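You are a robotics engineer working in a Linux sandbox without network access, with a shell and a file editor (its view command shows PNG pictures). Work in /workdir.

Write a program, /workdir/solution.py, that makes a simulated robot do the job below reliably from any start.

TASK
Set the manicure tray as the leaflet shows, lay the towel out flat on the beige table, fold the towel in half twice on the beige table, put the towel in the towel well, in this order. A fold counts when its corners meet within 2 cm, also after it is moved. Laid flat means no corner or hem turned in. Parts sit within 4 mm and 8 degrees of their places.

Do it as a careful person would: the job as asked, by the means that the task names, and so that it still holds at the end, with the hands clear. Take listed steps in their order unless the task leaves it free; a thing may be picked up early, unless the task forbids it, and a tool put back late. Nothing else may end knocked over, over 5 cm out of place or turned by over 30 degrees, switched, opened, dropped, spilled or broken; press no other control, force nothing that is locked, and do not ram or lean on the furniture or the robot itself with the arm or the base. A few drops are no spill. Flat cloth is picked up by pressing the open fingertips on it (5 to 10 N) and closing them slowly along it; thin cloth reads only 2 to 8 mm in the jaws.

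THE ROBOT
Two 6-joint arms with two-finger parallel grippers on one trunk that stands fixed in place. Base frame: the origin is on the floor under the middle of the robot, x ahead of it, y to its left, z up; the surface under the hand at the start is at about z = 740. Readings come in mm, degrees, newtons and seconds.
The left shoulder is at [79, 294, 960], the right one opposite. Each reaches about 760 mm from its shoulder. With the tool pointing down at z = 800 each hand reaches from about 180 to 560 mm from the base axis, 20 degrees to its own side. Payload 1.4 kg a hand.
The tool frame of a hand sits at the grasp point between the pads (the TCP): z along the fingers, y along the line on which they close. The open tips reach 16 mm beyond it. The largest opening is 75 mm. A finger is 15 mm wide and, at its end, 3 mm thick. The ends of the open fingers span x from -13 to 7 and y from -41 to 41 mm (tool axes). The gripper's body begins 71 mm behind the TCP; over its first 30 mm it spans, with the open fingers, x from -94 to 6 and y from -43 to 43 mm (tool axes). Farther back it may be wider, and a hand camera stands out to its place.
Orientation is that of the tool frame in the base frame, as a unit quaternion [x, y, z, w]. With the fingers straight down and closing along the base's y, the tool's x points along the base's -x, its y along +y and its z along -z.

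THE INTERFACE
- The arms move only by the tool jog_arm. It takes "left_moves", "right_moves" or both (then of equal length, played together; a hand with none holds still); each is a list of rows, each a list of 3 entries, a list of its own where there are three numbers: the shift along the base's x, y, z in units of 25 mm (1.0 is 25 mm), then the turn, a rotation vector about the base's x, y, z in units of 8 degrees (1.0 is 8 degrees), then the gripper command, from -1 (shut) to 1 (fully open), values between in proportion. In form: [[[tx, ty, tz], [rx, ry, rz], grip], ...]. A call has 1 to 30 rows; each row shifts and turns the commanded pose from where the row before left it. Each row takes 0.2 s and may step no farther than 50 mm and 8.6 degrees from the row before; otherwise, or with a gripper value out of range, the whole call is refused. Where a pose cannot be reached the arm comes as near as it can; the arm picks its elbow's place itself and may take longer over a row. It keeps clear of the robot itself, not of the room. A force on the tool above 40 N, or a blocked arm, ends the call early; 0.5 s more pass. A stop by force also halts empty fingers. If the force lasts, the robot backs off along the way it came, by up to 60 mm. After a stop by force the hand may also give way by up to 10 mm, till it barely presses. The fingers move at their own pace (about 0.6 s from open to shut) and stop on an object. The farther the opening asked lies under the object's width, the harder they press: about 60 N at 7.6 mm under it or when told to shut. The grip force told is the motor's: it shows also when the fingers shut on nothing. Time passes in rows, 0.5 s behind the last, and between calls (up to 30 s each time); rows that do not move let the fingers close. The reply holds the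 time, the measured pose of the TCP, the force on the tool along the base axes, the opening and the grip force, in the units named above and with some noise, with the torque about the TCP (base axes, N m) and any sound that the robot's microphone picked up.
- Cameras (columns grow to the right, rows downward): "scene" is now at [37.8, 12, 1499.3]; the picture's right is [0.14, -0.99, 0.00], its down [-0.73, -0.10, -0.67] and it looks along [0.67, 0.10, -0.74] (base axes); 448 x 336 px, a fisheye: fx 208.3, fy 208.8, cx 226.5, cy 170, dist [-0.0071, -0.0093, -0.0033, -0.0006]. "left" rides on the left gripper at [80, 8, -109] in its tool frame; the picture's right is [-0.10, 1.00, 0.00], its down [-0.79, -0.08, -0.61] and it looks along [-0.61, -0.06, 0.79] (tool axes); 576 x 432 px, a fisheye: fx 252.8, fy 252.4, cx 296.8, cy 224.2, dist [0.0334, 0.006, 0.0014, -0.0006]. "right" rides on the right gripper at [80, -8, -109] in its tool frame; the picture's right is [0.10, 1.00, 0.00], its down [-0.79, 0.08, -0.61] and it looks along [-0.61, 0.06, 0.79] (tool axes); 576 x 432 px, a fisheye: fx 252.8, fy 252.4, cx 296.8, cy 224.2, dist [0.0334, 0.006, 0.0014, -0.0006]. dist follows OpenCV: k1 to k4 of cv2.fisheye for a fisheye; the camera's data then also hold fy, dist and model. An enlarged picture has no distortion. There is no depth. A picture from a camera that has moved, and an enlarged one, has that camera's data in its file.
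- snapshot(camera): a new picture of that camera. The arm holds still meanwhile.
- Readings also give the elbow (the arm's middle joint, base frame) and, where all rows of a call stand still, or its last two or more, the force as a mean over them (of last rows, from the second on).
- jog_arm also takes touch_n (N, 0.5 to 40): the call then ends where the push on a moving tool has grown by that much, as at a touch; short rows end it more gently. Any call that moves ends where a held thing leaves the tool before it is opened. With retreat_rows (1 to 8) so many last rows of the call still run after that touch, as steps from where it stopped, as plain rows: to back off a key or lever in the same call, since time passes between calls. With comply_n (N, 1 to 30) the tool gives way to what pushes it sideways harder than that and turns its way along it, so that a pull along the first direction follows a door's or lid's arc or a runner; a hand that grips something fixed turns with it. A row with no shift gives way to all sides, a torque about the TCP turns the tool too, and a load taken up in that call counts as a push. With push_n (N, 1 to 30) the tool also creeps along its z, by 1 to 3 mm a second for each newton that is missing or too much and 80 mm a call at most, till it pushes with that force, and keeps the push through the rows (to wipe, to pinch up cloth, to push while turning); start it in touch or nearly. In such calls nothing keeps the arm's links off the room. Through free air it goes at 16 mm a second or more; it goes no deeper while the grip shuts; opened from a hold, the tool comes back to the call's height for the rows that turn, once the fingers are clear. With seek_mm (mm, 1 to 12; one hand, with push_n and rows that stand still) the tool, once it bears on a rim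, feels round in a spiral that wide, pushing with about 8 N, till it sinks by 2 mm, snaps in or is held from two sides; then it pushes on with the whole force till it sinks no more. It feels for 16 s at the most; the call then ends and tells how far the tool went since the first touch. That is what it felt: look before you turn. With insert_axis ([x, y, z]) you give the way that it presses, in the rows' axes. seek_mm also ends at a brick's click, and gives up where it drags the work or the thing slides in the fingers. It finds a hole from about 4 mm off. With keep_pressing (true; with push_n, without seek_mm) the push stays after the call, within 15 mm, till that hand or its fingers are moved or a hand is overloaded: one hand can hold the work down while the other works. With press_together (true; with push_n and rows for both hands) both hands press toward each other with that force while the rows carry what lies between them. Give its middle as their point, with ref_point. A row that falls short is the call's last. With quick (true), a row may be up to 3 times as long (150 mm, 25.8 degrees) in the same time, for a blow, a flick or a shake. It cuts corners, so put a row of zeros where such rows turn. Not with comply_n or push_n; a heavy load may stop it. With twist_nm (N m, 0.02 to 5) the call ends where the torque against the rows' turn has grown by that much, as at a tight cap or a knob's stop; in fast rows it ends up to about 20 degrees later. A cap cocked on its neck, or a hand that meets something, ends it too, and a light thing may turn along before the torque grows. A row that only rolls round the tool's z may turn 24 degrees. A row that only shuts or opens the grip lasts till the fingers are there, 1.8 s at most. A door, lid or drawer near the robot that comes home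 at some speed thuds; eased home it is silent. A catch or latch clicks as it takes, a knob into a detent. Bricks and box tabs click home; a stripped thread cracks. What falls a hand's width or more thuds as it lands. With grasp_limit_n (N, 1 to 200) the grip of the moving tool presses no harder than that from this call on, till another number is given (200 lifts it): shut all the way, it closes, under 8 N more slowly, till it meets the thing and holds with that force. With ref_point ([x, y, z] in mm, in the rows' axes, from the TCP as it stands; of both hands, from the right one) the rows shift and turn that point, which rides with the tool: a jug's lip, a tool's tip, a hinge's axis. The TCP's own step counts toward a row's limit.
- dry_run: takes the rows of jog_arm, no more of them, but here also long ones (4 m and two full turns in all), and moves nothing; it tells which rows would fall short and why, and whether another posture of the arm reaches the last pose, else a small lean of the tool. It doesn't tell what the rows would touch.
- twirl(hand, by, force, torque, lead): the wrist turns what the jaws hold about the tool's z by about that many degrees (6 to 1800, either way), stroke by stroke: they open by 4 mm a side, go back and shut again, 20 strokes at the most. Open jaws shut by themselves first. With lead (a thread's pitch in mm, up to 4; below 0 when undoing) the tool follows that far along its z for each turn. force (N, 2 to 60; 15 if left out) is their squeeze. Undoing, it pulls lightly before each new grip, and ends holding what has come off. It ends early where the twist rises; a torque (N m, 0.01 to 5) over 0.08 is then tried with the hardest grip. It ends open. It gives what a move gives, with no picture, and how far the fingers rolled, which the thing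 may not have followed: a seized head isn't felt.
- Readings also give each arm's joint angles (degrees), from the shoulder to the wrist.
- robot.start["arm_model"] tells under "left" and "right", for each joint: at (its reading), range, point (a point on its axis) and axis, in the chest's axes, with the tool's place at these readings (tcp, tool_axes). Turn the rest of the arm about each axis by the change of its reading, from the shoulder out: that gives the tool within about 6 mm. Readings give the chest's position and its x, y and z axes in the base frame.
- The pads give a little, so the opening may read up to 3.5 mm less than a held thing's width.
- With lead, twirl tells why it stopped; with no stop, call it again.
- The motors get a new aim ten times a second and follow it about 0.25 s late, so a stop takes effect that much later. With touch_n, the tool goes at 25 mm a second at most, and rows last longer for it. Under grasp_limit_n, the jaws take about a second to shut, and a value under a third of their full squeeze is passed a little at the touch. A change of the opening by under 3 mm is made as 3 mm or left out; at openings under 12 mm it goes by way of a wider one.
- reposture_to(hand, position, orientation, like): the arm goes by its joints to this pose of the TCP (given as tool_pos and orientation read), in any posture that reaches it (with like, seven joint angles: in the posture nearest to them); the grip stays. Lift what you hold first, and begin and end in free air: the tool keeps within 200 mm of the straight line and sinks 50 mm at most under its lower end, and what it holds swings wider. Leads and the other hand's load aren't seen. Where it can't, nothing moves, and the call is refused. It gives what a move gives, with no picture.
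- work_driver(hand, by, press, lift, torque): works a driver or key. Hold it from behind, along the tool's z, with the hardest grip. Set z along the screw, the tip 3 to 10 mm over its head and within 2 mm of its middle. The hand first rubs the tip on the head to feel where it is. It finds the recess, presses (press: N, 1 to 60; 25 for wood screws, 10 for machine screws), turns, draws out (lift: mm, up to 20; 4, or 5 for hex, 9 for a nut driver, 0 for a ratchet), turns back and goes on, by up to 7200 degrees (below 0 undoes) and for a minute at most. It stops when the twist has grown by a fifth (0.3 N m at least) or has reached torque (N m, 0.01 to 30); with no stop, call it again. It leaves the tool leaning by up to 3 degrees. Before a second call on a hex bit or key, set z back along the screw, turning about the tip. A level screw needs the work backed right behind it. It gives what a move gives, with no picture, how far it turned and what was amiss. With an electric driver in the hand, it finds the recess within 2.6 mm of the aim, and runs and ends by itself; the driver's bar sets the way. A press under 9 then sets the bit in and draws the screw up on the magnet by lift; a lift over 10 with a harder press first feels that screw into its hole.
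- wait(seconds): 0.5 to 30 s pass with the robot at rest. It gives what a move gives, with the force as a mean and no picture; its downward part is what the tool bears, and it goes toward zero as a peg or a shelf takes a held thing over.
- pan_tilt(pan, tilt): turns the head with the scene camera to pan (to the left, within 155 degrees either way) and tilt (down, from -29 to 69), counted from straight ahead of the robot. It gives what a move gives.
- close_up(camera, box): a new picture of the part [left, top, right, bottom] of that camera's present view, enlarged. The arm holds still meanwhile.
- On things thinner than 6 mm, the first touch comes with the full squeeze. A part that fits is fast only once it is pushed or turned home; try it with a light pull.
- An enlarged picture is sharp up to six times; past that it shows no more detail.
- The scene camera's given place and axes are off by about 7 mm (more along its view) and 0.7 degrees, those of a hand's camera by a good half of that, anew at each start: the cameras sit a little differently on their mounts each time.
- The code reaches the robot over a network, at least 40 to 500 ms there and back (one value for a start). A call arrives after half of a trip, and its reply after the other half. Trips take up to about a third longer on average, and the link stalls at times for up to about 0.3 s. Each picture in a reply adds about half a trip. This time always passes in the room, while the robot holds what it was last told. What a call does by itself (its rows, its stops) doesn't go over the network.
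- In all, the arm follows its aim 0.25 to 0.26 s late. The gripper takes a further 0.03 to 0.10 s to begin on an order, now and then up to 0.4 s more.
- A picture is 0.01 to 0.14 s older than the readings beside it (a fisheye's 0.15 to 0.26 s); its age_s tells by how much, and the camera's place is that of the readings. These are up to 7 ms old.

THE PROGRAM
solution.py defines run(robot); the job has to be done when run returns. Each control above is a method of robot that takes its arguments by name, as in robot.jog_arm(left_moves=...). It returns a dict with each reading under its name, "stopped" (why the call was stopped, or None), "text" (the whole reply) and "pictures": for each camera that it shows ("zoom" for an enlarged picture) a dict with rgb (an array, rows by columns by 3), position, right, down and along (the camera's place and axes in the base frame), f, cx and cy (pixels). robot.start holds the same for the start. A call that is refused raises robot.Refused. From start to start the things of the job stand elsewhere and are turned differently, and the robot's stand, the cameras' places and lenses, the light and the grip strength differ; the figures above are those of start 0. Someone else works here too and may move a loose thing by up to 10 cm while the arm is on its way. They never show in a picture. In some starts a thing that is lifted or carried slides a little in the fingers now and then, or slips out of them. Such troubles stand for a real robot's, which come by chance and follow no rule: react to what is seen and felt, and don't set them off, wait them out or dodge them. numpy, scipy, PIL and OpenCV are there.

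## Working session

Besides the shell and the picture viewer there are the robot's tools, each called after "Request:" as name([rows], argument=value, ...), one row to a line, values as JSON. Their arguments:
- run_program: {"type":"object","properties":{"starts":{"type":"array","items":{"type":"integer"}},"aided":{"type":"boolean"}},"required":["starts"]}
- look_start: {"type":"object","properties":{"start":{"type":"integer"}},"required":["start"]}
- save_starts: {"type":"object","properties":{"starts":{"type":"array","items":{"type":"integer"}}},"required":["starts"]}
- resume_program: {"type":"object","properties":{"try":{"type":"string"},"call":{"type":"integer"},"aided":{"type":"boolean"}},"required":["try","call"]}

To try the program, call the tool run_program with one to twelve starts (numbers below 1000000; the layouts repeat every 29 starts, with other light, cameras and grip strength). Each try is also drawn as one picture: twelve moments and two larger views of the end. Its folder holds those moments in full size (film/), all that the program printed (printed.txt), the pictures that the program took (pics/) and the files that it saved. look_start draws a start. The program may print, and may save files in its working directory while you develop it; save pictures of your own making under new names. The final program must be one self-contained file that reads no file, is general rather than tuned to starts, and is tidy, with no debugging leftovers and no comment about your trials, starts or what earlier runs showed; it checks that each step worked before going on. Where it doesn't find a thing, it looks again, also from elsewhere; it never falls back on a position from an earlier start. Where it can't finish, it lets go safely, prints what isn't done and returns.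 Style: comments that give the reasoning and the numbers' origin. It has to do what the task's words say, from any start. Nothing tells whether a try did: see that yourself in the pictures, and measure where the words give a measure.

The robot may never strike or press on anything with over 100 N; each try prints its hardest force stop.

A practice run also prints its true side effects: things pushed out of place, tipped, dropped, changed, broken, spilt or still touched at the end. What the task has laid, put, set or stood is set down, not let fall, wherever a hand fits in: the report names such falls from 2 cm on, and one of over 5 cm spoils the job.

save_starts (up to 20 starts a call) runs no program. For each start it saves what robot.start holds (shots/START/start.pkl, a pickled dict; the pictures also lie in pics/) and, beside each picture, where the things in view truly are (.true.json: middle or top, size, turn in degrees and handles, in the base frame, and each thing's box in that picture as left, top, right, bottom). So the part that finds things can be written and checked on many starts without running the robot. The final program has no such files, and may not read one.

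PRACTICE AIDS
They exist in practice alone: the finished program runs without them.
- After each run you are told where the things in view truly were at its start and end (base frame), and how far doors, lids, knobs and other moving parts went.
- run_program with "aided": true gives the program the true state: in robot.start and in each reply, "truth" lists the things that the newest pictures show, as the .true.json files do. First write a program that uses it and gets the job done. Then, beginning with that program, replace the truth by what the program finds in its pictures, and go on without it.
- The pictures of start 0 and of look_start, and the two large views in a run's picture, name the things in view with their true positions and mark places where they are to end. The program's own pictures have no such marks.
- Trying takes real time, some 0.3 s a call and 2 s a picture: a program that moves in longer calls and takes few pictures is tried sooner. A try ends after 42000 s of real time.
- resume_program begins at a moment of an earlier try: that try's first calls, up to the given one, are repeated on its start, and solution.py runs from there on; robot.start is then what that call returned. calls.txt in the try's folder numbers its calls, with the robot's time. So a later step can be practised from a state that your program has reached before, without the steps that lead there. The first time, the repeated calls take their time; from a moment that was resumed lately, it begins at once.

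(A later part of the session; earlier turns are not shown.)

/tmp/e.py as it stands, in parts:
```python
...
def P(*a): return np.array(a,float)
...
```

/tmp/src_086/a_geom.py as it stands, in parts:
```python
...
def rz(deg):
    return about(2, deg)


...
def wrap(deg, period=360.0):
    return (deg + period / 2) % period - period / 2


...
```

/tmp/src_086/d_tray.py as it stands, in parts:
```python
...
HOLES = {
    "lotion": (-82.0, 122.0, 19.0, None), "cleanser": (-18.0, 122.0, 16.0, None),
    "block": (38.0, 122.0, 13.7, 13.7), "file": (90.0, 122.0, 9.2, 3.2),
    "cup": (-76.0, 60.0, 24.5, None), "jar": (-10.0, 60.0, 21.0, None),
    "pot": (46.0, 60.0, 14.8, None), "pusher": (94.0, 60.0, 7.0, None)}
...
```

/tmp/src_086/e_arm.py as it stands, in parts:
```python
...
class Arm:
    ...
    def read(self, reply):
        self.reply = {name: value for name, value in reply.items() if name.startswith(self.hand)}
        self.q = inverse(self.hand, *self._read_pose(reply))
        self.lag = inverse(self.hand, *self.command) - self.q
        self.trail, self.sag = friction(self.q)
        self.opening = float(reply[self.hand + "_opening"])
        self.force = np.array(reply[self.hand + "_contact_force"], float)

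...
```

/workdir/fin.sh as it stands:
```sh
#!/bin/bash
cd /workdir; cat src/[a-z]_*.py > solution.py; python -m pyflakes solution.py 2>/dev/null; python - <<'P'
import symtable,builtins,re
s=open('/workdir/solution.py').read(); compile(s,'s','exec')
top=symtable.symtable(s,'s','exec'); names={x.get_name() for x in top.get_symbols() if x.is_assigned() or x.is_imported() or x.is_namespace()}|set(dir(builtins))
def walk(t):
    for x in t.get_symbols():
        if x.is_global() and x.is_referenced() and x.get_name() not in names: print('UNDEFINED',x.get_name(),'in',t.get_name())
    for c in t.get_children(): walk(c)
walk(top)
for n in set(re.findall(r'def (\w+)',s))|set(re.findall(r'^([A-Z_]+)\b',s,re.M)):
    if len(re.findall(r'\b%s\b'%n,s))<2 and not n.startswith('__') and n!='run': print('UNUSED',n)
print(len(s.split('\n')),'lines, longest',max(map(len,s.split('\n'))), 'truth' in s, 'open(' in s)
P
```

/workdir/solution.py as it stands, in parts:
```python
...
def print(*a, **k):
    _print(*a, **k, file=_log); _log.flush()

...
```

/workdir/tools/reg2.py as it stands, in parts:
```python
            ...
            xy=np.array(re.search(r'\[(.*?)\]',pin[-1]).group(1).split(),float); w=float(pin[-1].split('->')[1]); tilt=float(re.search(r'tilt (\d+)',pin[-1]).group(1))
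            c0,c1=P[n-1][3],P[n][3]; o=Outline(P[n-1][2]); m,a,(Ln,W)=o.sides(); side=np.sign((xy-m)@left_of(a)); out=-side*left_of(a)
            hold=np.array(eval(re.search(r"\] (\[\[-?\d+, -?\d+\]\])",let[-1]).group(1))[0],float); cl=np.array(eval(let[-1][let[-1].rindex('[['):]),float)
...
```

```bash
cd /workdir && sed -i 's/side=np.sign((xy-m)@left_of(a)); out=/side=np.sign((xy-m)@left_of(a)); a=unit(a-4\/W*side*left_of(a)); out=/' tools/reg2.py && cp /tmp/reg2.npy /tmp/reg2_old.npy && python tools/reg2.py 80 && python - <<'E'
import numpy as np
O,N=np.load('/tmp/reg2_old.npy'),np.load('/tmp/reg2.npy')
print('skew',O[:,10].mean(),O[:,10].std(),N[:,10].mean(),N[:,10].std(),'hs',N[:,18].mean(),N[:,18].std())
p=O[:,1]+N[:,10]-O[:,10]; print('ee',O[:,1].mean(),O[:,1].std(),p.mean(),p.std(),np.sort(p).round())
E
./fin.sh && cp solution.py /tmp/cand_088.py && cp -r src /tmp/src_088 && grep -n -i -E "\b(trial|tried|earlier run|batch|start [0-9]|debug|measured in)" solution.py
```

```text
skew 6.027879876381384 3.09259563241436 6.233933485425263 2.460518887153497 hs 2.984618948199887 0.2312220389270462
ee -1.1281836176054596 5.930574773348211 -0.9221300085615816 5.088786563746367 [-13. -12.  -9.  -9.  -8.  -8.  -8.  -8.  -7.  -7.  -7.  -7.  -6.  -6.
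  -5.  -5.  -5.  -5.  -4.  -4.  -4.  -4.  -3.  -2.  -2.  -2.  -2.  -2.
  -1.  -1.  -0.  -0.  -0.  -0.   0.   0.   1.   1.   1.   1.   1.   1.
   1.   2.   2.   2.   2.   3.   3.   3.   3.   3.   3.   4.   4.   4.
   4.   5.   6.   6.   6.   6.   7.   7.  12.]
3211 lines, longest 157 False False
229:# toward +y), measured in rectified close-ups: x, y, half width, half length
785:        The shortest way through a set of likely and random postures is tried leg by leg."""
815:        tried = set()
824:                if (a, b) not in tried and not clear(arm.curve([nodes[b]], 25.0, nodes[a])).all():
827:                tried.add((a, b))
935:        """What find() gives; if it fails, it is tried again with the head turned other ways."""
1205:# Measured in close-ups. A key is the paint that a part is looked for by, and the height of that paint's middle.
2902:        # After each failed step the next hold is tried.
```

Request:
run_program(starts=[250,251,252,253,254,255,256,257,258,259,260,261])

```text
start 250: the program ran to its end; ended at 1195 s after 785 calls; force stops 1, the hardest at 45 N; side effects: none; picture: runs/088_start250/film.png
truly, at the start (base frame, mm): manicure tray middle [425.0, -77.0, 752.0], turned -103.0 degrees; hand lotion bottle middle [530.0, -460.0, 789.0], turned -111.0 degrees; cleanser bottle middle [460.0, -417.0, 790.0], turned 121.0 degrees; shine block middle [532.0, -572.0, 782.0], turned 28.0 degrees; salon file middle [523.0, -315.0, 805.0], turned -90.0 degrees; soaking cup middle [311.0, -520.0, 761.0], turned 170.0 degrees; cuticle cream jar middle [288.0, -353.0, 770.0], turned 35.0 degrees; dappen pot middle [369.0, -349.0, 766.0], turned 149.0 degrees; cuticle pusher middle [375.0, -395.0, 806.0], turned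 -90.0 degrees; towel middle [462.0, 127.0, 763.0], its own corners [[563.0, 184.0, 745.0], [471.0, 140.0, 743.0], [302.0, 109.0, 747.0], [510.0, 202.0, 755.0]], 26% lying open; beige table top [627.0, -490.0, 740.0], turned -90.0 degrees; towel well top [364.0, -63.0, 746.0], turned -103.0 degrees; manicure board middle [410.0, -355.0, 754.0], turned -90.0 degrees
truly, at the end (base frame, mm): manicure tray middle [429.0, -102.0, 752.0], turned -98.0 degrees; hand lotion bottle middle [561.0, -38.0, 795.0], turned -48.0 degrees; cleanser bottle middle [551.0, -101.0, 788.0], turned -143.0 degrees; shine block middle [543.0, -157.0, 788.0], turned 172.0 degrees; salon file middle [538.0, -208.0, 801.0], turned -98.0 degrees; soaking cup middle [498.0, -34.0, 767.0], turned -139.0 degrees; cuticle cream jar middle [489.0, -100.0, 768.0], turned 146.0 degrees; dappen pot middle [481.0, -156.0, 764.0], turned -117.0 degrees; cuticle pusher middle [474.0, -204.0, 802.0], turned 7.0 degrees; towel middle [374.0, -91.0, 759.0], its own corners [[303.0, -153.0, 752.0], [305.0, -167.0, 760.0], [310.0, -160.0, 777.0], [314.0, -161.0, 749.0]], 27% lying open; beige table top [627.0, -490.0, 740.0], turned -90.0 degrees; towel well top [367.0, -93.0, 746.0], turned -98.0 degrees
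Tray: the pot is no longer there
Done.

start 251: the program ran to its end; ended at 1409 s after 1020 calls; force stops 0; side effects: none; picture: runs/088_start251/film.png
truly, at the start (base frame, mm): manicure tray middle [430.0, -27.0, 752.0], turned -97.0 degrees; hand lotion bottle middle [353.0, -473.0, 789.0], turned -71.0 degrees; cleanser bottle middle [503.0, -442.0, 782.0], turned 173.0 degrees; shine block middle [339.0, -259.0, 790.0], turned 156.0 degrees; salon file middle [523.0, -215.0, 805.0], turned -90.0 degrees; soaking cup middle [265.0, -266.0, 769.0], turned -77.0 degrees; cuticle cream jar middle [468.0, -218.0, 770.0], turned -88.0 degrees; dappen pot middle [557.0, -302.0, 766.0], turned -144.0 degrees; cuticle pusher middle [375.0, -295.0, 806.0], turned -90.0 degrees; towel middle [460.0, 303.0, 762.0], its own corners [[560.0, 357.0, 744.0], [469.0, 311.0, 743.0], [300.0, 265.0, 758.0], [513.0, 375.0, 754.0]], 29% lying open; beige table top [627.0, -390.0, 740.0], turned -90.0 degrees; towel well top [368.0, -19.0, 746.0], turned -97.0 degrees; manicure board middle [410.0, -255.0, 754.0], turned -90.0 degrees
truly, at the end (base frame, mm): manicure tray middle [430.0, -27.0, 752.0], turned -97.0 degrees; hand lotion bottle middle [561.0, 38.0, 795.0], turned -33.0 degrees; cleanser bottle middle [553.0, -25.0, 788.0], turned -104.0 degrees; shine block middle [545.0, -80.0, 788.0], turned 173.0 degrees; salon file middle [540.0, -132.0, 801.0], turned -98.0 degrees; soaking cup middle [499.0, 41.0, 767.0], turned -154.0 degrees; cuticle cream jar middle [490.0, -25.0, 768.0], turned -35.0 degrees; dappen pot middle [484.0, -80.0, 764.0], turned -147.0 degrees; cuticle pusher middle [477.0, -128.0, 802.0], turned -127.0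 degrees; towel middle [373.0, -25.0, 758.0], its own corners [[428.0, -110.0, 762.0], [421.0, -113.0, 753.0], [415.0, -116.0, 749.0], [411.0, -107.0, 770.0]], 27% lying open; beige table top [627.0, -390.0, 740.0], turned -90.0 degrees; towel well top [368.0, -19.0, 746.0], turned -97.0 degrees
Tray: the arm stopped: stopped in row 9 (right hand): the held thing left the tool; the commanded pose is now the measured one
Tray: a pose on the way is out of reach
Tray: a pose on the way is out of reach
Done.

start 252: the program ran to its end; ended at 1468 s after 850 calls; force stops 0; side effects: none; picture: runs/088_start252/film.png
truly, at the start (base frame, mm): manicure tray middle [403.0, -81.0, 752.0], turned -90.0 degrees; hand lotion bottle middle [260.0, -513.0, 789.0], turned -160.0 degrees; cleanser bottle middle [472.0, -444.0, 782.0], turned 25.0 degrees; shine block middle [578.0, -254.0, 752.0], turned -91.0 degrees; salon file middle [480.0, -262.0, 805.0], turned -93.0 degrees; soaking cup middle [233.0, -302.0, 769.0], turned 103.0 degrees; cuticle cream jar middle [334.0, -239.0, 770.0], turned 161.0 degrees; dappen pot middle [407.0, -491.0, 758.0], turned 145.0 degrees; cuticle pusher middle [328.0, -334.0, 806.0], turned -93.0 degrees; towel middle [388.0, 264.0, 763.0], its own corners [[501.0, 276.0, 743.0], [397.0, 267.0, 742.0], [236.0, 285.0, 750.0], [458.0, 327.0, 747.0]], 31% lying open; beige table top [577.0, -440.0, 740.0], turned -90.0 degrees; towel well top [341.0, -80.0, 746.0], turned -90.0 degrees; manicure board middle [365.0, -296.0, 754.0], turned -93.0 degrees
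truly, at the end (base frame, mm): manicure tray middle [404.0, -81.0, 752.0], turned -90.0 degrees; hand lotion bottle middle [525.0, 1.0, 795.0], turned -14.0 degrees; cleanser bottle middle [526.0, -63.0, 788.0], turned 130.0 degrees; shine block middle [526.0, -118.0, 788.0], turned -90.0 degrees; salon file middle [525.0, -171.0, 801.0], turned -91.0 degrees; soaking cup middle [463.0, -5.0, 767.0], turned -148.0 degrees; cuticle cream jar middle [463.0, -71.0, 768.0], turned -124.0 degrees; dappen pot middle [463.0, -127.0, 764.0], turned -166.0 degrees; cuticle pusher middle [463.0, -174.0, 802.0], turned -154.0 degrees; towel middle [346.0, -82.0, 759.0], its own corners [[396.0, -172.0, 758.0], [404.0, -163.0, 753.0], [394.0, -165.0, 749.0], [387.0, -166.0, 766.0]], 26% lying open; beige table top [577.0, -440.0, 740.0], turned -90.0 degrees; towel well top [342.0, -80.0, 746.0], turned -90.0 degrees
Tray: the part has slipped out of the hand
Done.

start 253: the program ran to its end; ended at 1082 s after 807 calls; force stops 0; side effects: none; picture: runs/088_start253/film.png
truly, at the start (base frame, mm): manicure tray middle [425.0, 66.0, 752.0], turned 172.0 degrees; hand lotion bottle middle [600.0, -325.0, 789.0], turned 86.0 degrees; cleanser bottle middle [436.0, -225.0, 790.0], turned 47.0 degrees; shine block middle [485.0, -198.0, 790.0], turned 84.0 degrees; salon file middle [518.0, -210.0, 805.0], turned -90.0 degrees; soaking cup middle [272.0, -392.0, 761.0], turned 17.0 degrees; cuticle cream jar middle [524.0, -438.0, 762.0], turned 9.0 degrees; dappen pot middle [311.0, -295.0, 766.0], turned -130.0 degrees; cuticle pusher middle [370.0, -290.0, 806.0], turned -90.0 degrees; towel middle [467.0, 304.0, 763.0], its own corners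 [[572.0, 350.0, 745.0], [477.0, 313.0, 743.0], [305.0, 295.0, 750.0], [524.0, 372.0, 749.0]], 28% lying open; beige table top [627.0, -390.0, 740.0], turned -90.0 degrees; towel well top [434.0, 128.0, 746.0], turned 172.0 degrees; manicure board middle [405.0, -250.0, 754.0], turned -90.0 degrees
truly, at the end (base frame, mm): manicure tray middle [417.0, 42.0, 752.0], turned 174.0 degrees; hand lotion bottle middle [486.0, -88.0, 795.0], turned 111.0 degrees; cleanser bottle middle [421.0, -80.0, 788.0], turned 12.0 degrees; shine block middle [365.0, -74.0, 788.0], turned 84.0 degrees; salon file middle [313.0, -70.0, 801.0], turned 174.0 degrees; soaking cup middle [485.0, -25.0, 767.0], turned -93.0 degrees; cuticle cream jar middle [420.0, -19.0, 768.0], turned 48.0 degrees; dappen pot middle [365.0, -12.0, 764.0], turned 119.0 degrees; cuticle pusher middle [317.0, -7.0, 802.0], turned -21.0 degrees; towel middle [419.0, 110.0, 758.0], its own corners [[506.0, 161.0, 760.0], [508.0, 157.0, 754.0], [508.0, 150.0, 749.0], [505.0, 146.0, 769.0]], 27% lying open; beige table top [627.0, -390.0, 740.0], turned -90.0 degrees; towel well top [424.0, 104.0, 746.0], turned 174.0 degrees
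Done.

start 254: the program ran to its end; ended at 3149 s after 1801 calls; force stops 0; side effects: none; picture: runs/088_start254/film.png
truly, at the start (base frame, mm): manicure tray middle [429.0, 1.0, 752.0], turned -78.0 degrees; hand lotion bottle middle [345.0, -239.0, 797.0], turned 155.0 degrees; cleanser bottle middle [467.0, -278.0, 790.0], turned 128.0 degrees; shine block middle [521.0, -263.0, 790.0], turned -128.0 degrees; salon file middle [523.0, -215.0, 805.0], turned -90.0 degrees; soaking cup middle [466.0, -390.0, 761.0], turned -24.0 degrees; cuticle cream jar middle [368.0, -500.0, 762.0], turned -49.0 degrees; dappen pot middle [353.0, -432.0, 758.0], turned 95.0 degrees; cuticle pusher middle [375.0, -295.0, 806.0], turned -90.0 degrees; towel middle [407.0, 314.0, 763.0], its own corners [[507.0, 364.0, 745.0], [414.0, 324.0, 743.0], [244.0, 303.0, 753.0], [460.0, 383.0, 750.0]], 26% lying open; beige table top [627.0, -390.0, 740.0], turned -90.0 degrees; towel well top [369.0, -12.0, 746.0], turned -78.0 degrees; manicure board middle [410.0, -255.0, 754.0], turned -90.0 degrees
truly, at the end (base frame, mm): manicure tray middle [431.0, -25.0, 752.0], turned -73.0 degrees; hand lotion bottle middle [524.0, 89.0, 795.0], turned -110.0 degrees; cleanser bottle middle [543.0, 27.0, 788.0], turned 146.0 degrees; shine block middle [559.0, -25.0, 788.0], turned -163.0 degrees; salon file middle [576.0, -76.0, 801.0], turned -73.0 degrees; soaking cup middle [466.0, 64.0, 767.0], turned 9.0 degrees; cuticle cream jar middle [486.0, 1.0, 768.0], turned 85.0 degrees; dappen pot middle [502.0, -52.0, 764.0], turned 146.0 degrees; cuticle pusher middle [516.0, -97.0, 802.0], turned -42.0 degrees; towel middle [378.0, -39.0, 758.0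], its own corners [[357.0, -129.0, 770.0], [353.0, -135.0, 750.0], [343.0, -135.0, 755.0], [342.0, -134.0, 761.0]], 27% lying open; beige table top [627.0, -390.0, 740.0], turned -90.0 degrees; towel well top [372.0, -43.0, 746.0], turned -73.0 degrees
Tray: the file does not go down into its place
Tray: the part has slipped out of the hand
Towel: the arm stopped: stopped in row 4 (left hand): the held thing left the tool; the commanded pose is now the measured one
Done.

start 255: the program ran to its end; ended at 1169 s after 777 calls; force stops 0; side effects: none; picture: runs/088_start255/film.png
truly, at the start (base frame, mm): manicure tray middle [447.0, -110.0, 752.0], turned 94.0 degrees; hand lotion bottle middle [472.0, -544.0, 789.0], turned 45.0 degrees; cleanser bottle middle [474.0, -248.0, 767.0], turned 3.0 degrees; shine block middle [595.0, -433.0, 782.0], turned 70.0 degrees; salon file middle [523.0, -316.0, 805.0], turned -90.0 degrees; soaking cup middle [398.0, -305.0, 769.0], turned -140.0 degrees; cuticle cream jar middle [321.0, -356.0, 770.0], turned -57.0 degrees; dappen pot middle [405.0, -472.0, 758.0], turned -9.0 degrees; cuticle pusher middle [375.0, -395.0, 806.0], turned -90.0 degrees; towel middle [467.0, 146.0, 762.0], its own corners [[543.0, 227.0, 744.0], [473.0, 155.0, 743.0], [320.0, 69.0, 748.0], [493.0, 229.0, 750.0]], 30% lying open; beige table top [627.0, -490.0, 740.0], turned -90.0 degrees; towel well top [509.0, -106.0, 746.0], turned 94.0 degrees; manicure board middle [410.0, -355.0, 754.0], turned -90.0 degrees
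truly, at the end (base frame, mm): manicure tray middle [447.0, -110.0, 752.0], turned 94.0 degrees; hand lotion bottle middle [331.0, -202.0, 795.0], turned 139.0 degrees; cleanser bottle middle [327.0, -138.0, 788.0], turned 88.0 degrees; shine block middle [322.0, -81.0, 788.0], turned -176.0 degrees; salon file middle [318.0, -30.0, 801.0], turned 94.0 degrees; soaking cup middle [392.0, -191.0, 767.0], turned 179.0 degrees; cuticle cream jar middle [388.0, -125.0, 768.0], turned -84.0 degrees; dappen pot middle [384.0, -69.0, 764.0], turned 161.0 degrees; cuticle pusher middle [381.0, -21.0, 802.0], turned -43.0 degrees; towel middle [506.0, -107.0, 758.0], its own corners [[435.0, -36.0, 761.0], [433.0, -34.0, 751.0], [449.0, -27.0, 749.0], [439.0, -36.0, 768.0]], 27% lying open; beige table top [627.0, -490.0, 740.0], turned -90.0 degrees; towel well top [509.0, -106.0, 746.0], turned 94.0 degrees
Done.

start 256: the program ran to its end; ended at 1114 s after 776 calls; force stops 0; side effects: none; picture: runs/088_start256/film.png
truly, at the start (base frame, mm): manicure tray middle [421.0, -14.0, 752.0], turned -96.0 degrees; hand lotion bottle middle [366.0, -454.0, 789.0], turned -107.0 degrees; cleanser bottle middle [342.0, -365.0, 782.0], turned 1.0 degrees; shine block middle [294.0, -437.0, 782.0], turned 67.0 degrees; salon file middle [523.0, -215.0, 805.0], turned -90.0 degrees; soaking cup middle [566.0, -410.0, 761.0], turned -109.0 degrees; cuticle cream jar middle [347.0, -212.0, 770.0], turned 119.0 degrees; dappen pot middle [580.0, -333.0, 758.0], turned 128.0 degrees; cuticle pusher middle [375.0, -295.0, 806.0], turned -90.0 degrees; towel middle [411.0, 250.0, 764.0], its own corners [[523.0, 262.0, 744.0], [420.0, 260.0,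 743.0], [260.0, 284.0, 753.0], [486.0, 294.0, 758.0]], 29% lying open; beige table top [627.0, -390.0, 740.0], turned -90.0 degrees; towel well top [359.0, -8.0, 746.0], turned -96.0 degrees; manicure board middle [410.0, -255.0, 754.0], turned -90.0 degrees
truly, at the end (base frame, mm): manicure tray middle [421.0, -14.0, 752.0], turned -96.0 degrees; hand lotion bottle middle [551.0, 54.0, 795.0], turned -67.0 degrees; cleanser bottle middle [544.0, -10.0, 788.0], turned 41.0 degrees; shine block middle [538.0, -64.0, 788.0], turned 174.0 degrees; salon file middle [534.0, -117.0, 801.0], turned -96.0 degrees; soaking cup middle [488.0, 56.0, 767.0], turned -100.0 degrees; cuticle cream jar middle [482.0, -11.0, 768.0], turned 114.0 degrees; dappen pot middle [476.0, -66.0, 764.0], turned 168.0 degrees; cuticle pusher middle [471.0, -113.0, 802.0], turned -5.0 degrees; towel middle [363.0, -7.0, 759.0], its own corners [[409.0, -89.0, 777.0], [408.0, -95.0, 749.0], [419.0, -90.0, 754.0], [410.0, -94.0, 760.0]], 26% lying open; beige table top [627.0, -390.0, 740.0], turned -90.0 degrees; towel well top [359.0, -8.0, 746.0], turned -96.0 degrees
Done.

start 257: the program ran to its end; ended at 1305 s after 859 calls; force stops 0; side effects: none; picture: runs/088_start257/film.png
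truly, at the start (base frame, mm): manicure tray middle [508.0, -10.0, 752.0], turned -1.0 degrees; hand lotion bottle middle [351.0, -535.0, 789.0], turned 96.0 degrees; cleanser bottle middle [530.0, -276.0, 790.0], turned 29.0 degrees; shine block middle [528.0, -445.0, 752.0], turned 0.0 degrees; salon file middle [573.0, -265.0, 805.0], turned -90.0 degrees; soaking cup middle [312.0, -436.0, 761.0], turned -35.0 degrees; cuticle cream jar middle [379.0, -240.0, 770.0], turned 88.0 degrees; dappen pot middle [612.0, -430.0, 758.0], turned -22.0 degrees; cuticle pusher middle [425.0, -345.0, 806.0], turned -90.0 degrees; towel middle [517.0, 248.0, 763.0], its own corners [[613.0, 309.0, 744.0], [527.0, 258.0, 743.0], [357.0, 207.0, 747.0], [568.0, 321.0, 763.0]], 29% lying open; beige table top [678.0, -440.0, 740.0], turned -90.0 degrees; towel well top [507.0, -72.0, 746.0], turned -1.0 degrees; manicure board middle [460.0, -305.0, 754.0], turned -90.0 degrees
truly, at the end (base frame, mm): manicure tray middle [511.0, -36.0, 752.0], turned -1.0 degrees; hand lotion bottle middle [431.0, 87.0, 795.0], turned -101.0 degrees; cleanser bottle middle [495.0, 86.0, 788.0], turned 113.0 degrees; shine block middle [550.0, 85.0, 788.0], turned 90.0 degrees; salon file middle [602.0, 86.0, 801.0], turned -1.0 degrees; soaking cup middle [435.0, 25.0, 767.0], turned 126.0 degrees; cuticle cream jar middle [502.0, 23.0, 768.0], turned 162.0 degrees; dappen pot middle [558.0, 24.0, 764.0], turned 7.0 degrees; cuticle pusher middle [606.0, 23.0, 802.0], turned -17.0 degrees; towel middle [502.0, -95.0, 758.0], its own corners [[588.0, -139.0, 754.0], [593.0, -137.0, 761.0], [591.0, -123.0, 770.0], [593.0, -136.0, 749.0]], 27% lying open; beige table top [678.0, -440.0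, 740.0], turned -90.0 degrees; towel well top [511.0, -98.0, 746.0], turned -1.0 degrees
Done.

start 258: the program ran to its end; ended at 1167 s after 692 calls; force stops 0; side effects: none; picture: runs/088_start258/film.png
truly, at the start (base frame, mm): manicure tray middle [434.0, -7.0, 752.0], turned -80.0 degrees; hand lotion bottle middle [588.0, -310.0, 789.0], turned -178.0 degrees; cleanser bottle middle [239.0, -229.0, 782.0], turned -165.0 degrees; shine block middle [476.0, -379.0, 782.0], turned 127.0 degrees; salon file middle [523.0, -215.0, 805.0], turned -90.0 degrees; soaking cup middle [357.0, -506.0, 761.0], turned 7.0 degrees; cuticle cream jar middle [609.0, -484.0, 762.0], turned -92.0 degrees; dappen pot middle [365.0, -249.0, 766.0], turned 33.0 degrees; cuticle pusher middle [375.0, -295.0, 806.0], turned -90.0 degrees; towel middle [428.0, 185.0, 763.0], its own corners [[524.0, 246.0, 744.0], [437.0, 194.0, 743.0], [268.0, 146.0, 753.0], [479.0, 257.0, 765.0]], 28% lying open; beige table top [627.0, -390.0, 740.0], turned -90.0 degrees; towel well top [373.0, -17.0, 746.0], turned -80.0 degrees; manicure board middle [410.0, -255.0, 754.0], turned -90.0 degrees
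truly, at the end (base frame, mm): manicure tray middle [434.0, -7.0, 752.0], turned -80.0 degrees; hand lotion bottle middle [541.0, 93.0, 795.0], turned -167.0 degrees; cleanser bottle middle [551.0, 31.0, 788.0], turned 175.0 degrees; shine block middle [560.0, -23.0, 788.0], turned 100.0 degrees; salon file middle [569.0, -75.0, 801.0], turned -79.0 degrees; soaking cup middle [481.0, 78.0, 767.0], turned 47.0 degrees; cuticle cream jar middle [491.0, 12.0, 768.0], turned -21.0 degrees; dappen pot middle [501.0, -42.0, 764.0], turned 150.0 degrees; cuticle pusher middle [509.0, -89.0, 802.0], turned 10.0 degrees; towel middle [379.0, -12.0, 760.0], its own corners [[440.0, -85.0, 769.0], [452.0, -80.0, 763.0], [442.0, -81.0, 749.0], [434.0, -82.0, 785.0]], 26% lying open; beige table top [627.0, -390.0, 740.0], turned -90.0 degrees; towel well top [373.0, -17.0, 746.0], turned -80.0 degrees
Done.

start 259: the program ran to its end; ended at 4103 s after 2362 calls; force stops 0; side effects: set towel on the floor; picture: runs/088_start259/film.png
truly, at the start (base frame, mm): manicure tray middle [474.0, 87.0, 752.0], turned 167.0 degrees; hand lotion bottle middle [510.0, -317.0, 789.0], turned -122.0 degrees; cleanser bottle middle [662.0, -239.0, 773.0], turned 134.0 degrees; shine block middle [542.0, -227.0, 790.0], turned -79.0 degrees; salon file middle [573.0, -165.0, 805.0], turned -90.0 degrees; soaking cup middle [495.0, -163.0, 769.0], turned 79.0 degrees; cuticle cream jar middle [469.0, -470.0, 762.0], turned -138.0 degrees; dappen pot middle [322.0, -364.0, 758.0], turned -81.0 degrees; cuticle pusher middle [425.0, -245.0, 806.0], turned -90.0 degrees; towel middle [535.0, 285.0, 766.0], its own corners [[618.0, 357.0, 744.0], [541.0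, 293.0, 743.0], [395.0, 209.0, 754.0], [563.0, 351.0, 743.0]], 26% lying open; beige table top [677.0, -340.0, 740.0], turned -90.0 degrees; towel well top [488.0, 148.0, 746.0], turned 167.0 degrees; manicure board middle [460.0, -205.0, 754.0], turned -90.0 degrees
truly, at the end (base frame, mm): manicure tray middle [474.0, 87.0, 752.0], turned 167.0 degrees; hand lotion bottle middle [527.0, -51.0, 795.0], turned -111.0 degrees; cleanser bottle middle [464.0, -36.0, 788.0], turned -46.0 degrees; shine block middle [410.0, -23.0, 788.0], turned -13.0 degrees; salon file middle [359.0, -12.0, 801.0], turned -13.0 degrees; soaking cup middle [534.0, 12.0, 767.0], turned 51.0 degrees; cuticle cream jar middle [470.0, 25.0, 768.0], turned -75.0 degrees; dappen pot middle [416.0, 39.0, 764.0], turned 136.0 degrees; cuticle pusher middle [370.0, 49.0, 802.0], turned -42.0 degrees; beige table top [677.0, -340.0, 740.0], turned -90.0 degrees; towel well top [488.0, 147.0, 746.0], turned 167.0 degrees
Towel: the arm stopped: stopped in row 12 (left hand): the held thing left the tool; the commanded pose is now the measured one
Towel: the towel is not in view
Towel: the towel is not in view
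Towel: the towel is not in view
Towel: the towel is not in view
Towel: the towel is not in view
Towel: the towel is not in view
Towel: the towel is not in view
Towel: the towel is not in view
Towel: the towel is not in view
Towel: the towel is not in view
Towel: the towel is not in view
Towel: the towel is not in view
Towel: the towel is not in view
Towel: the towel is not in view
Stopped: the towel would not lie flat and fold
Not done: laying the towel flat, folding it and putting it in the well.

start 260: the program ran to its end; ended at 1145 s after 758 calls; force stops 0; side effects: none; picture: runs/088_start260/film.png
truly, at the start (base frame, mm): manicure tray middle [366.0, -61.0, 752.0], turned -75.0 degrees; hand lotion bottle middle [495.0, -481.0, 789.0], turned 80.0 degrees; cleanser bottle middle [542.0, -304.0, 782.0], turned -180.0 degrees; shine block middle [533.0, -418.0, 782.0], turned 84.0 degrees; salon file middle [471.0, -257.0, 805.0], turned -90.0 degrees; soaking cup middle [450.0, -409.0, 761.0], turned 78.0 degrees; cuticle cream jar middle [221.0, -294.0, 770.0], turned -29.0 degrees; dappen pot middle [296.0, -450.0, 758.0], turned -134.0 degrees; cuticle pusher middle [324.0, -339.0, 806.0], turned -90.0 degrees; towel middle [373.0, 169.0, 765.0], its own corners [[430.0, 266.0, 743.0], [367.0, 179.0, 743.0], [246.0, 63.0, 752.0], [378.0, 249.0, 757.0]], 27% lying open; beige table top [577.0, -440.0, 740.0], turned -90.0 degrees; towel well top [306.0, -77.0, 746.0], turned -75.0 degrees; manicure board middle [359.0, -298.0, 754.0], turned -90.0 degrees
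truly, at the end (base frame, mm): manicure tray middle [367.0, -67.0, 752.0], turned -73.0 degrees; hand lotion bottle middle [460.0, 47.0, 795.0], turned 156.0 degrees; cleanser bottle middle [480.0, -15.0, 788.0], turned -58.0 degrees; shine block middle [494.0, -68.0, 788.0], turned -163.0 degrees; salon file middle [511.0, -119.0, 801.0], turned -73.0 degrees; soaking cup middle [402.0, 24.0, 767.0], turned 94.0 degrees; cuticle cream jar middle [421.0, -40.0, 768.0], turned 77.0 degrees; dappen pot middle [438.0, -94.0, 764.0], turned -102.0 degrees; cuticle pusher middle [452.0, -140.0, 802.0], turned -134.0 degrees; towel middle [316.0, -77.0, 758.0], its own corners [[290.0, -169.0, 754.0], [292.0, -167.0, 765.0], [300.0, -168.0, 773.0], [296.0, -174.0, 749.0]], 27% lying open; beige table top [577.0, -440.0, 740.0], turned -90.0 degrees; towel well top [308.0, -84.0, 746.0], turned -73.0 degrees
Done.

start 261: the program ran to its end; ended at 964 s after 739 calls; force stops 0; side effects: none; picture: runs/088_start261/film.png
truly, at the start (base frame, mm): manicure tray middle [425.0, 16.0, 752.0], turned -89.0 degrees; hand lotion bottle middle [606.0, -325.0, 768.0], turned -117.0 degrees; cleanser bottle middle [430.0, -504.0, 782.0], turned 74.0 degrees; shine block middle [542.0, -382.0, 782.0], turned 152.0 degrees; salon file middle [522.0, -215.0, 805.0], turned -90.0 degrees; soaking cup middle [308.0, -430.0, 761.0], turned -95.0 degrees; cuticle cream jar middle [244.0, -224.0, 766.0], turned -176.0 degrees; dappen pot middle [470.0, -406.0, 758.0], turned 161.0 degrees; cuticle pusher middle [375.0, -295.0, 806.0], turned -90.0 degrees; towel middle [410.0, 229.0, 764.0], its own corners [[500.0, 294.0, 744.0], [417.0, 238.0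, 743.0], [254.0, 178.0, 750.0], [453.0, 304.0, 762.0]], 28% lying open; beige table top [628.0, -390.0, 740.0], turned -90.0 degrees; towel well top [363.0, 15.0, 746.0], turned -89.0 degrees; manicure board middle [410.0, -255.0, 754.0], turned -90.0 degrees
truly, at the end (base frame, mm): manicure tray middle [425.0, 16.0, 752.0], turned -89.0 degrees; hand lotion bottle middle [546.0, 98.0, 795.0], turned -63.0 degrees; cleanser bottle middle [547.0, 35.0, 788.0], turned -166.0 degrees; shine block middle [547.0, -21.0, 788.0], turned 180.0 degrees; salon file middle [549.0, -73.0, 801.0], turned -89.0 degrees; soaking cup middle [483.0, 92.0, 767.0], turned -20.0 degrees; cuticle cream jar middle [485.0, 27.0, 768.0], turned 1.0 degrees; dappen pot middle [486.0, -30.0, 764.0], turned -171.0 degrees; cuticle pusher middle [487.0, -77.0, 802.0], turned -1.0 degrees; towel middle [367.0, 19.0, 758.0], its own corners [[306.0, -61.0, 753.0], [308.0, -66.0, 759.0], [320.0, -62.0, 771.0], [316.0, -65.0, 749.0]], 26% lying open; beige table top [628.0, -390.0, 740.0], turned -90.0 degrees; towel well top [363.0, 15.0, 746.0], turned -89.0 degrees
Done.
```

```bash
cd /workdir && cat tools/eg.py && python tools/eg.py <<'E'
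250 303 -153 752 305 -167 760 310 -160 777 314 -161 749
251 428 -110 762 421 -113 753 415 -116 749 411 -107 770
252 396 -172 758 404 -163 753 394 -165 749 387 -166 766
253 506 161 760 508 157 754 508 150 749 505 146 769
254 357 -129 770 353 -135 750 343 -135 755 342 -134 761
255 435 -36 761 433 -34 751 449 -27 749 439 -36 768
256 409 -89 777 408 -95 749 419 -90 754 410 -94 760
257 588 -139 754 593 -137 761 591 -123 770 593 -136 749
258 440 -85 769 452 -80 763 442 -81 749 434 -82 785
260 290 -169 754 292 -167 765 300 -168 773 296 -174 749
261 306 -61 753 308 -66 759 320 -62 771 316 -65 749
E
cat tools/tpics.py; ls runs/088_start259 runs/088_start259/pics | head -20; ls runs/088_start259/pics | wc -l
```

```text
import sys,numpy as np,itertools
for l in sys.stdin:
    v=list(map(float,l.split()))
    if not v: continue
    c=np.array(v[1:]).reshape(4,3); d=lambda i,j,n=2: np.linalg.norm((c[i]-c[j])[:n])
    print(int(v[0]),'L%d'%(v[0]%29),'strict %.1f'%max(d(i,j) for i,j in itertools.combinations(range(4),2)),'adjacent',[round(d(i,(i+1)%4)) for i in range(4)],'from mean %.1f'%np.linalg.norm(c[:,:2]-c[:,:2].mean(0),axis=1).max(),'3D %.0f'%max(d(i,j,3) for i,j in itertools.combinations(range(4),2)))
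250 L18 strict 14.1 adjacent [14, 9, 4, 14] from mean 8.8 3D 28
251 L19 strict 17.3 adjacent [8, 7, 10, 17] from mean 9.4 3D 23
252 L20 strict 17.3 adjacent [12, 10, 7, 11] from mean 9.4 3D 22
253 L21 strict 15.0 adjacent [4, 7, 5, 15] from mean 7.7 3D 21
254 L22 strict 15.8 adjacent [7, 10, 1, 16] from mean 9.3 3D 21
255 L23 strict 17.5 adjacent [3, 17, 13, 4] from mean 11.8 3D 23
256 L24 strict 12.1 adjacent [6, 12, 10, 5] from mean 7.8 3D 29
257 L25 strict 16.3 adjacent [5, 14, 13, 6] from mean 10.8 3D 25
258 L26 strict 18.1 adjacent [13, 10, 8, 7] from mean 10.2 3D 37
260 L28 strict 10.0 adjacent [3, 8, 7, 8] from mean 5.7 3D 25
261 L0 strict 14.0 adjacent [5, 13, 5, 11] from mean 7.6 3D 23
# tpics.py out batch start:lastN ...   towel zooms of unaided runs
import sys,glob,json,cv2,numpy as np
rows=[]
for a in sys.argv[3:]:
    s,n=a.split(':'); fs=sorted(glob.glob(f'/workdir/runs/{sys.argv[2]}_start{s}/pics/*_zoom.png'),key=lambda f:int(f.split('/')[-1].split('_')[0])); L=[]
    for f in fs:
        if json.load(open(f[:-3]+'json'))['position'][2]<1400: continue
        im=cv2.imread(f); c=np.log(im.astype(float)+8); m=np.minimum(c[...,0]-c[...,1],3*(c[...,2]-c[...,1])+.3)>.12
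        if m.mean()>.11 and (not L or im.shape!=L[-1][1].shape or np.abs(cv2.blur(im,(9,9)).astype(float)-cv2.blur(L[-1][1],(9,9))).mean()>4): L.append((f,im))
    print(s,[f.split('/')[-1][:-9] for f,_ in L][:40])
    lo,hi=(map(int,n.split('/')) if '/' in n else (-int(n),None))
    for f,im in L[lo:hi]:
        k=330/max(im.shape[:2]); im=cv2.resize(im,None,fx=k,fy=k,interpolation=cv2.INTER_AREA); o=np.zeros((330,330,3),np.uint8); o[:im.shape[0],:im.shape[1]]=im; cv2.putText(o,s+' '+f.split('/')[-1][:-9],(3,14),0,.5,(255,255,255),1); rows.append(o)
rows+=[rows[0]*0]*(-len(rows)%4); cv2.imwrite(sys.argv[1],np.vstack([np.hstack(rows[i:i+4]) for i in range(0,len(rows),4)]))
runs/088_start259:
calls.txt
film
film.png
pics
printed.txt
solution.py

runs/088_start259/pics:
000_left.json
000_left.png
000_right.json
000_right.png
000_scene.json
000_scene.png
010_scene.json
010_scene.png
011_zoom.json
011_zoom.png
016_left.json
1434
```

View /workdir/runs/088_start259/film.png

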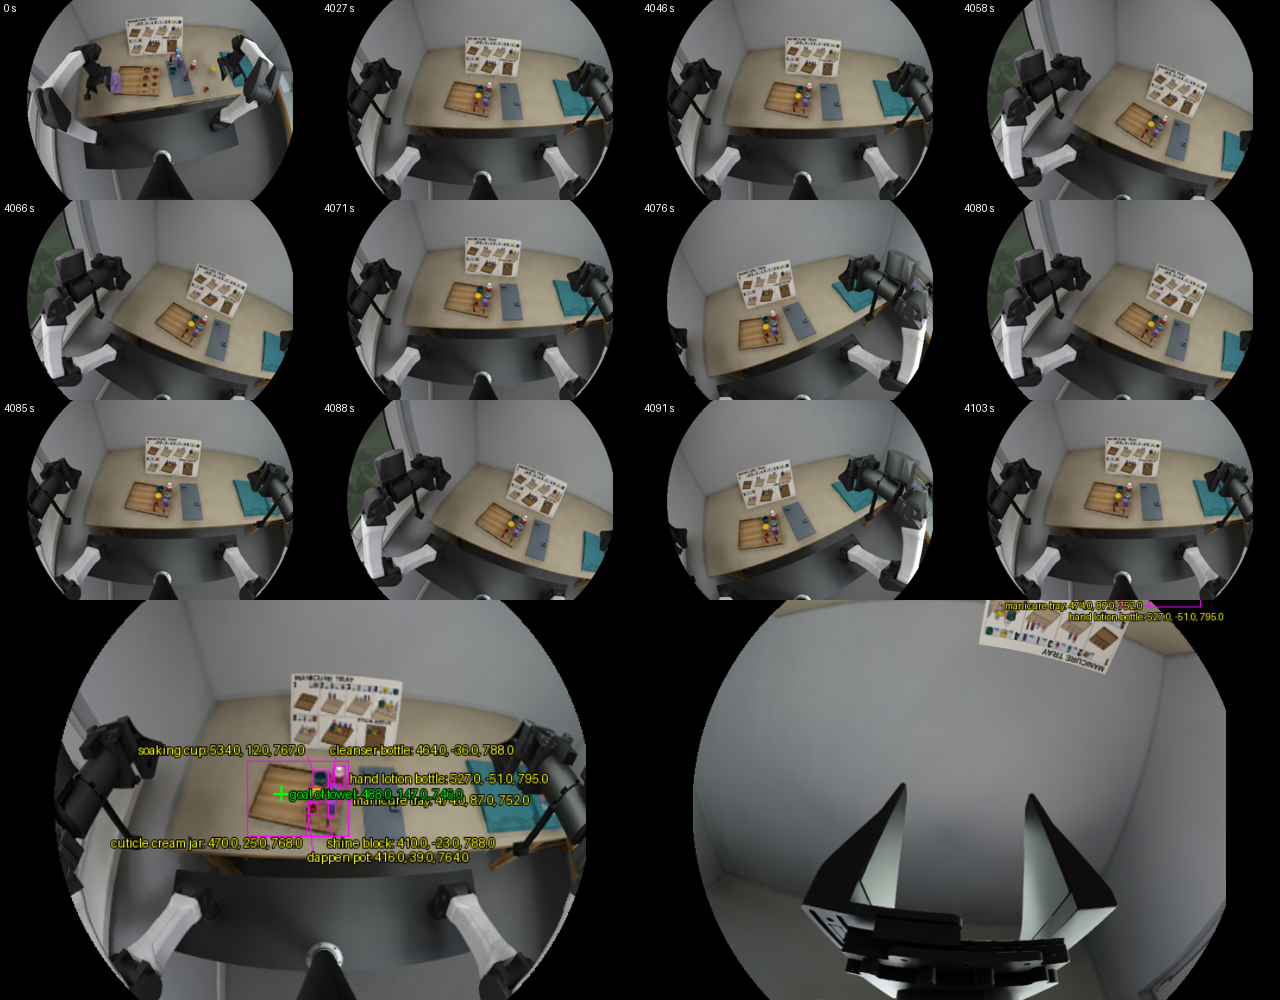

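```bash
cd /workdir && cat > tools/ep.py <<'E'
# stdin: start, tray x y yaw, then x y z of lotion cleanser block file cup jar pot pusher, block yaw, file yaw
import sys; sys.argv=sys.argv[:1]
exec(''.join(open('/workdir/src/'+f).read() for f in ('a_geom.py','b_cam.py','c_edges.py','d_tray.py')))
N='lotion cleanser block file cup jar pot pusher'.split(); H=np.array([HOLES[n][:2] for n in N])
for l in sys.stdin:
    v=list(map(float,l.split())); P=np.array(v[4:20]).reshape(8,2)-v[1:3]
    d=min((np.linalg.norm(P@rz(v[3]+t)[:2,:2]-H,axis=1) for t in np.linspace(-.5,.5,11)),key=np.mean)
    print(int(v[0]),'off',d.round(1),'block %.0f file %.0f'%(wrap(v[20]-v[3]-90,180),wrap(v[21]-v[3],180)))
E
python tools/ep.py <<'E'
250 429 -102 -98 561 -38 551 -101 543 -157 538 -208 498 -34 489 -100 481 -156 474 -204 172 -98
251 430 -27 -97 561 38 553 -25 545 -80 540 -132 499 41 490 -25 484 -80 477 -128 173 -98
252 404 -81 -90 525 1 526 -63 526 -118 525 -171 463 -5 463 -71 463 -127 463 -174 -90 -91
253 417 42 174 486 -88 421 -80 365 -74 313 -70 485 -25 420 -19 365 -12 317 -7 84 174
254 431 -25 -73 524 89 543 27 559 -25 576 -76 466 64 486 1 502 -52 516 -97 -163 -73
255 447 -110 94 331 -202 327 -138 322 -81 318 -30 392 -191 388 -125 384 -69 381 -21 -176 94
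256 421 -14 -96 551 54 544 -10 538 -64 534 -117 488 56 482 -11 476 -66 471 -113 174 -96
257 511 -36 -1 431 87 495 86 550 85 602 86 435 25 502 23 558 24 606 23 90 -1
258 434 -7 -80 541 93 551 31 560 -23 569 -75 481 78 491 12 501 -42 509 -89 100 -79
259 474 87 167 527 -51 464 -36 410 -23 359 -12 534 12 470 25 416 39 370 49 -13 -13
260 367 -67 -73 460 47 480 -15 494 -68 511 -119 402 24 421 -40 438 -94 452 -140 -163 -73
261 425 16 -89 546 98 547 35 547 -21 549 -73 483 92 485 27 486 -30 487 -77 180 -89
E
grep -n '"block"' src/h_part.py src/d_tray.py | cut -c1-200; grep -n "def make_room" -A48 src/j_set.py; python tools/tpics.py v/m.png 088 259:8 >/dev/null
```

```text
250 off [0.3 1.3 1.6 0.7 1.5 0.9 1.  1.4] block 0 file 0
251 off [0.8 0.3 1.2 0.6 0.5 0.8 0.5 0.4] block 0 file -1
252 off [1.  0.  1.  1.  1.  1.  1.  1.4] block -90 file -1
253 off [1.2 1.3 1.2 1.2 1.4 0.4 0.6 0.2] block 0 file 0
254 off [0.1 0.9 0.9 2.1 1.2 1.1 0.5 0.6] block 0 file 0
255 off [1.1 0.5 0.8 0.3 1.3 0.3 0.5 1.2] block 0 file 0
256 off [0.8 1.2 0.7 1.3 0.9 0.7 0.1 0.8] block 0 file 0
257 off [0.5 0.6 0.7 1.2 0.7 1.1 0.6 0.3] block 1 file 0
258 off [1.3 0.3 1.3 0.5 0.5 1.  0.4 0.7] block -90 file 1
259 off [0.8 0.3 0.5 0.2 0.8 1.3 0.3 1.1] block -90 file 0
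260 off [0.3 1.5 0.8 1.6 1.  0.6 0.4 0.5] block 0 file 0
261 off [1.1 0.2 0.3 1.2 1.4 0.5 0.8 1.3] block -1 file 0
src/h_part.py:90:    "block": block_shape(1.0),
src/d_tray.py:12:    "block": (38.0, 122.0, 13.7, 13.7), "file": (90.0, 122.0, 9.2, 3.2),
466:    def make_room(self):
467-        """The towel is 260 mm wide and the hands need 60 mm on either side. If there is less between the tray and the
468-        wall, the tray is slid to the right: by 33 mm from its first place at the most, and not up to other things."""
469-        rig = self.rig
470-        # Setting the parts shifts it by a few mm; if it lies farther off, someone else has put it there.
471-        home = self.home if np.linalg.norm((self.home - rig.tray)[:2]) < 25 else rig.tray
472-        others = [solid for name, solid in self.room.solids.items() if name not in ORDER + ("tray",)]
473-        for count in range(3):
474-            corners = rig.tray_corners()
475-            rim = np.linspace(corners, np.roll(corners, 1, 0), 30).reshape(-1, 3) - 18 * UP
476-            free = max((mm for mm in range(150) if all(solid.distance(rim - [0, mm / k, 0]).min() > 5 for solid in others for k in (1, 2))), default=0)
477-            # A push may go 15 mm farther than meant, so it is made in two parts.
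478-            length = min(free, 20, rig.tray[1] - home[1] + 33, corners[:, 1].max() + 400 - rig.side)
479-            if length < 10:
480-                return
481-            # The finger pushes on the well's wall, as nearly in line with the tray's middle as may be.
482-            R, p = tray_pose(rig.tray)
483-            way, start = -R[1, :2], np.array([0.0, -5.0])
484-            wall = start + way * np.min((WELL_HALF + np.sign(way) * (WELL_CENTRE - start)) / (np.abs(way) + 1e-9))
485-            with contextlib.suppress(Trouble):
486-                self.push(p + R @ at(wall, TRAY_TOP - 10), np.array([0.0, 1.0, 0.0]), length, ("tray",), count)
487-            rig.rest_both()
488-            with contextlib.suppress(Trouble):
489-                self.follow_tray()
490-
491-    def push(self, point, out, length, skip, count):
492-        """Brings a shut fingertip to a point 10 mm under the top of a face that looks toward out, and length mm farther.
493-
494-        count varies the hand's posture from one attempt to the next."""
495-        z, u, v = combinations(np.arange(-10, TIP + 1, 2), *[np.linspace(0, 1, 7)] * 2)
496-        finger = np.c_[7.5 - u * (15 + 0.8 * (TIP - z)), (2 * v - 1) * (3 + 0.4 * (TIP - z)), z - TIP]
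497-        turn, pitch, roll = combinations(range(-40, 41, 20), range(0, 61, 15), range(-90, 91, 30))
498-        self.rig.rest_both()
499-        choices = []
500-        for arm in self.rig.arms.values():
501-            R = tool_R(arm.heading(point) + turn, pitch) @ rz(roll)
502-            own = finger @ np.swapaxes(R, 1, 2)
503-            reach = np.where((own[..., 2] < 10) & (np.abs(own @ np.cross(out, UP)) < 8), -own @ out, 0).max(1)
504-            p = point + reach[:, None] * out - R @ [-1.5, 0, TIP]
505-            cost = 0.2 * (pitch + np.abs(turn)) + reach + np.random.default_rng(count).uniform(0, 10 * count, len(p))
506-            for shift, moved in ((0 * UP, skip), (20 * out, skip), (20 * out + 40 * UP, skip), (-length * out, ORDER + skip)):
507-                joints = arm.inverse(p + shift, R)
508-                cost += strain(arm, joints) + 999 * (arm.margin(joints) < 1) + nearness(self.room.gaps(arm, joints, 0.0, moved))
509-            choices.append((cost.min(), arm, p[cost.argmin()], R[cost.argmin()]))
510-        cost, arm, p, R = min(choices, key=lambda choice: choice[0])
511-        if cost > 999:
512-            raise NoWay("no finger gets there")
513-        end = p - length * out
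514-        self.room.travel(arm, arm.inverse(p + 20 * out + 40 * UP, R), 0.0, then=[arm.inverse(end, R)])
```

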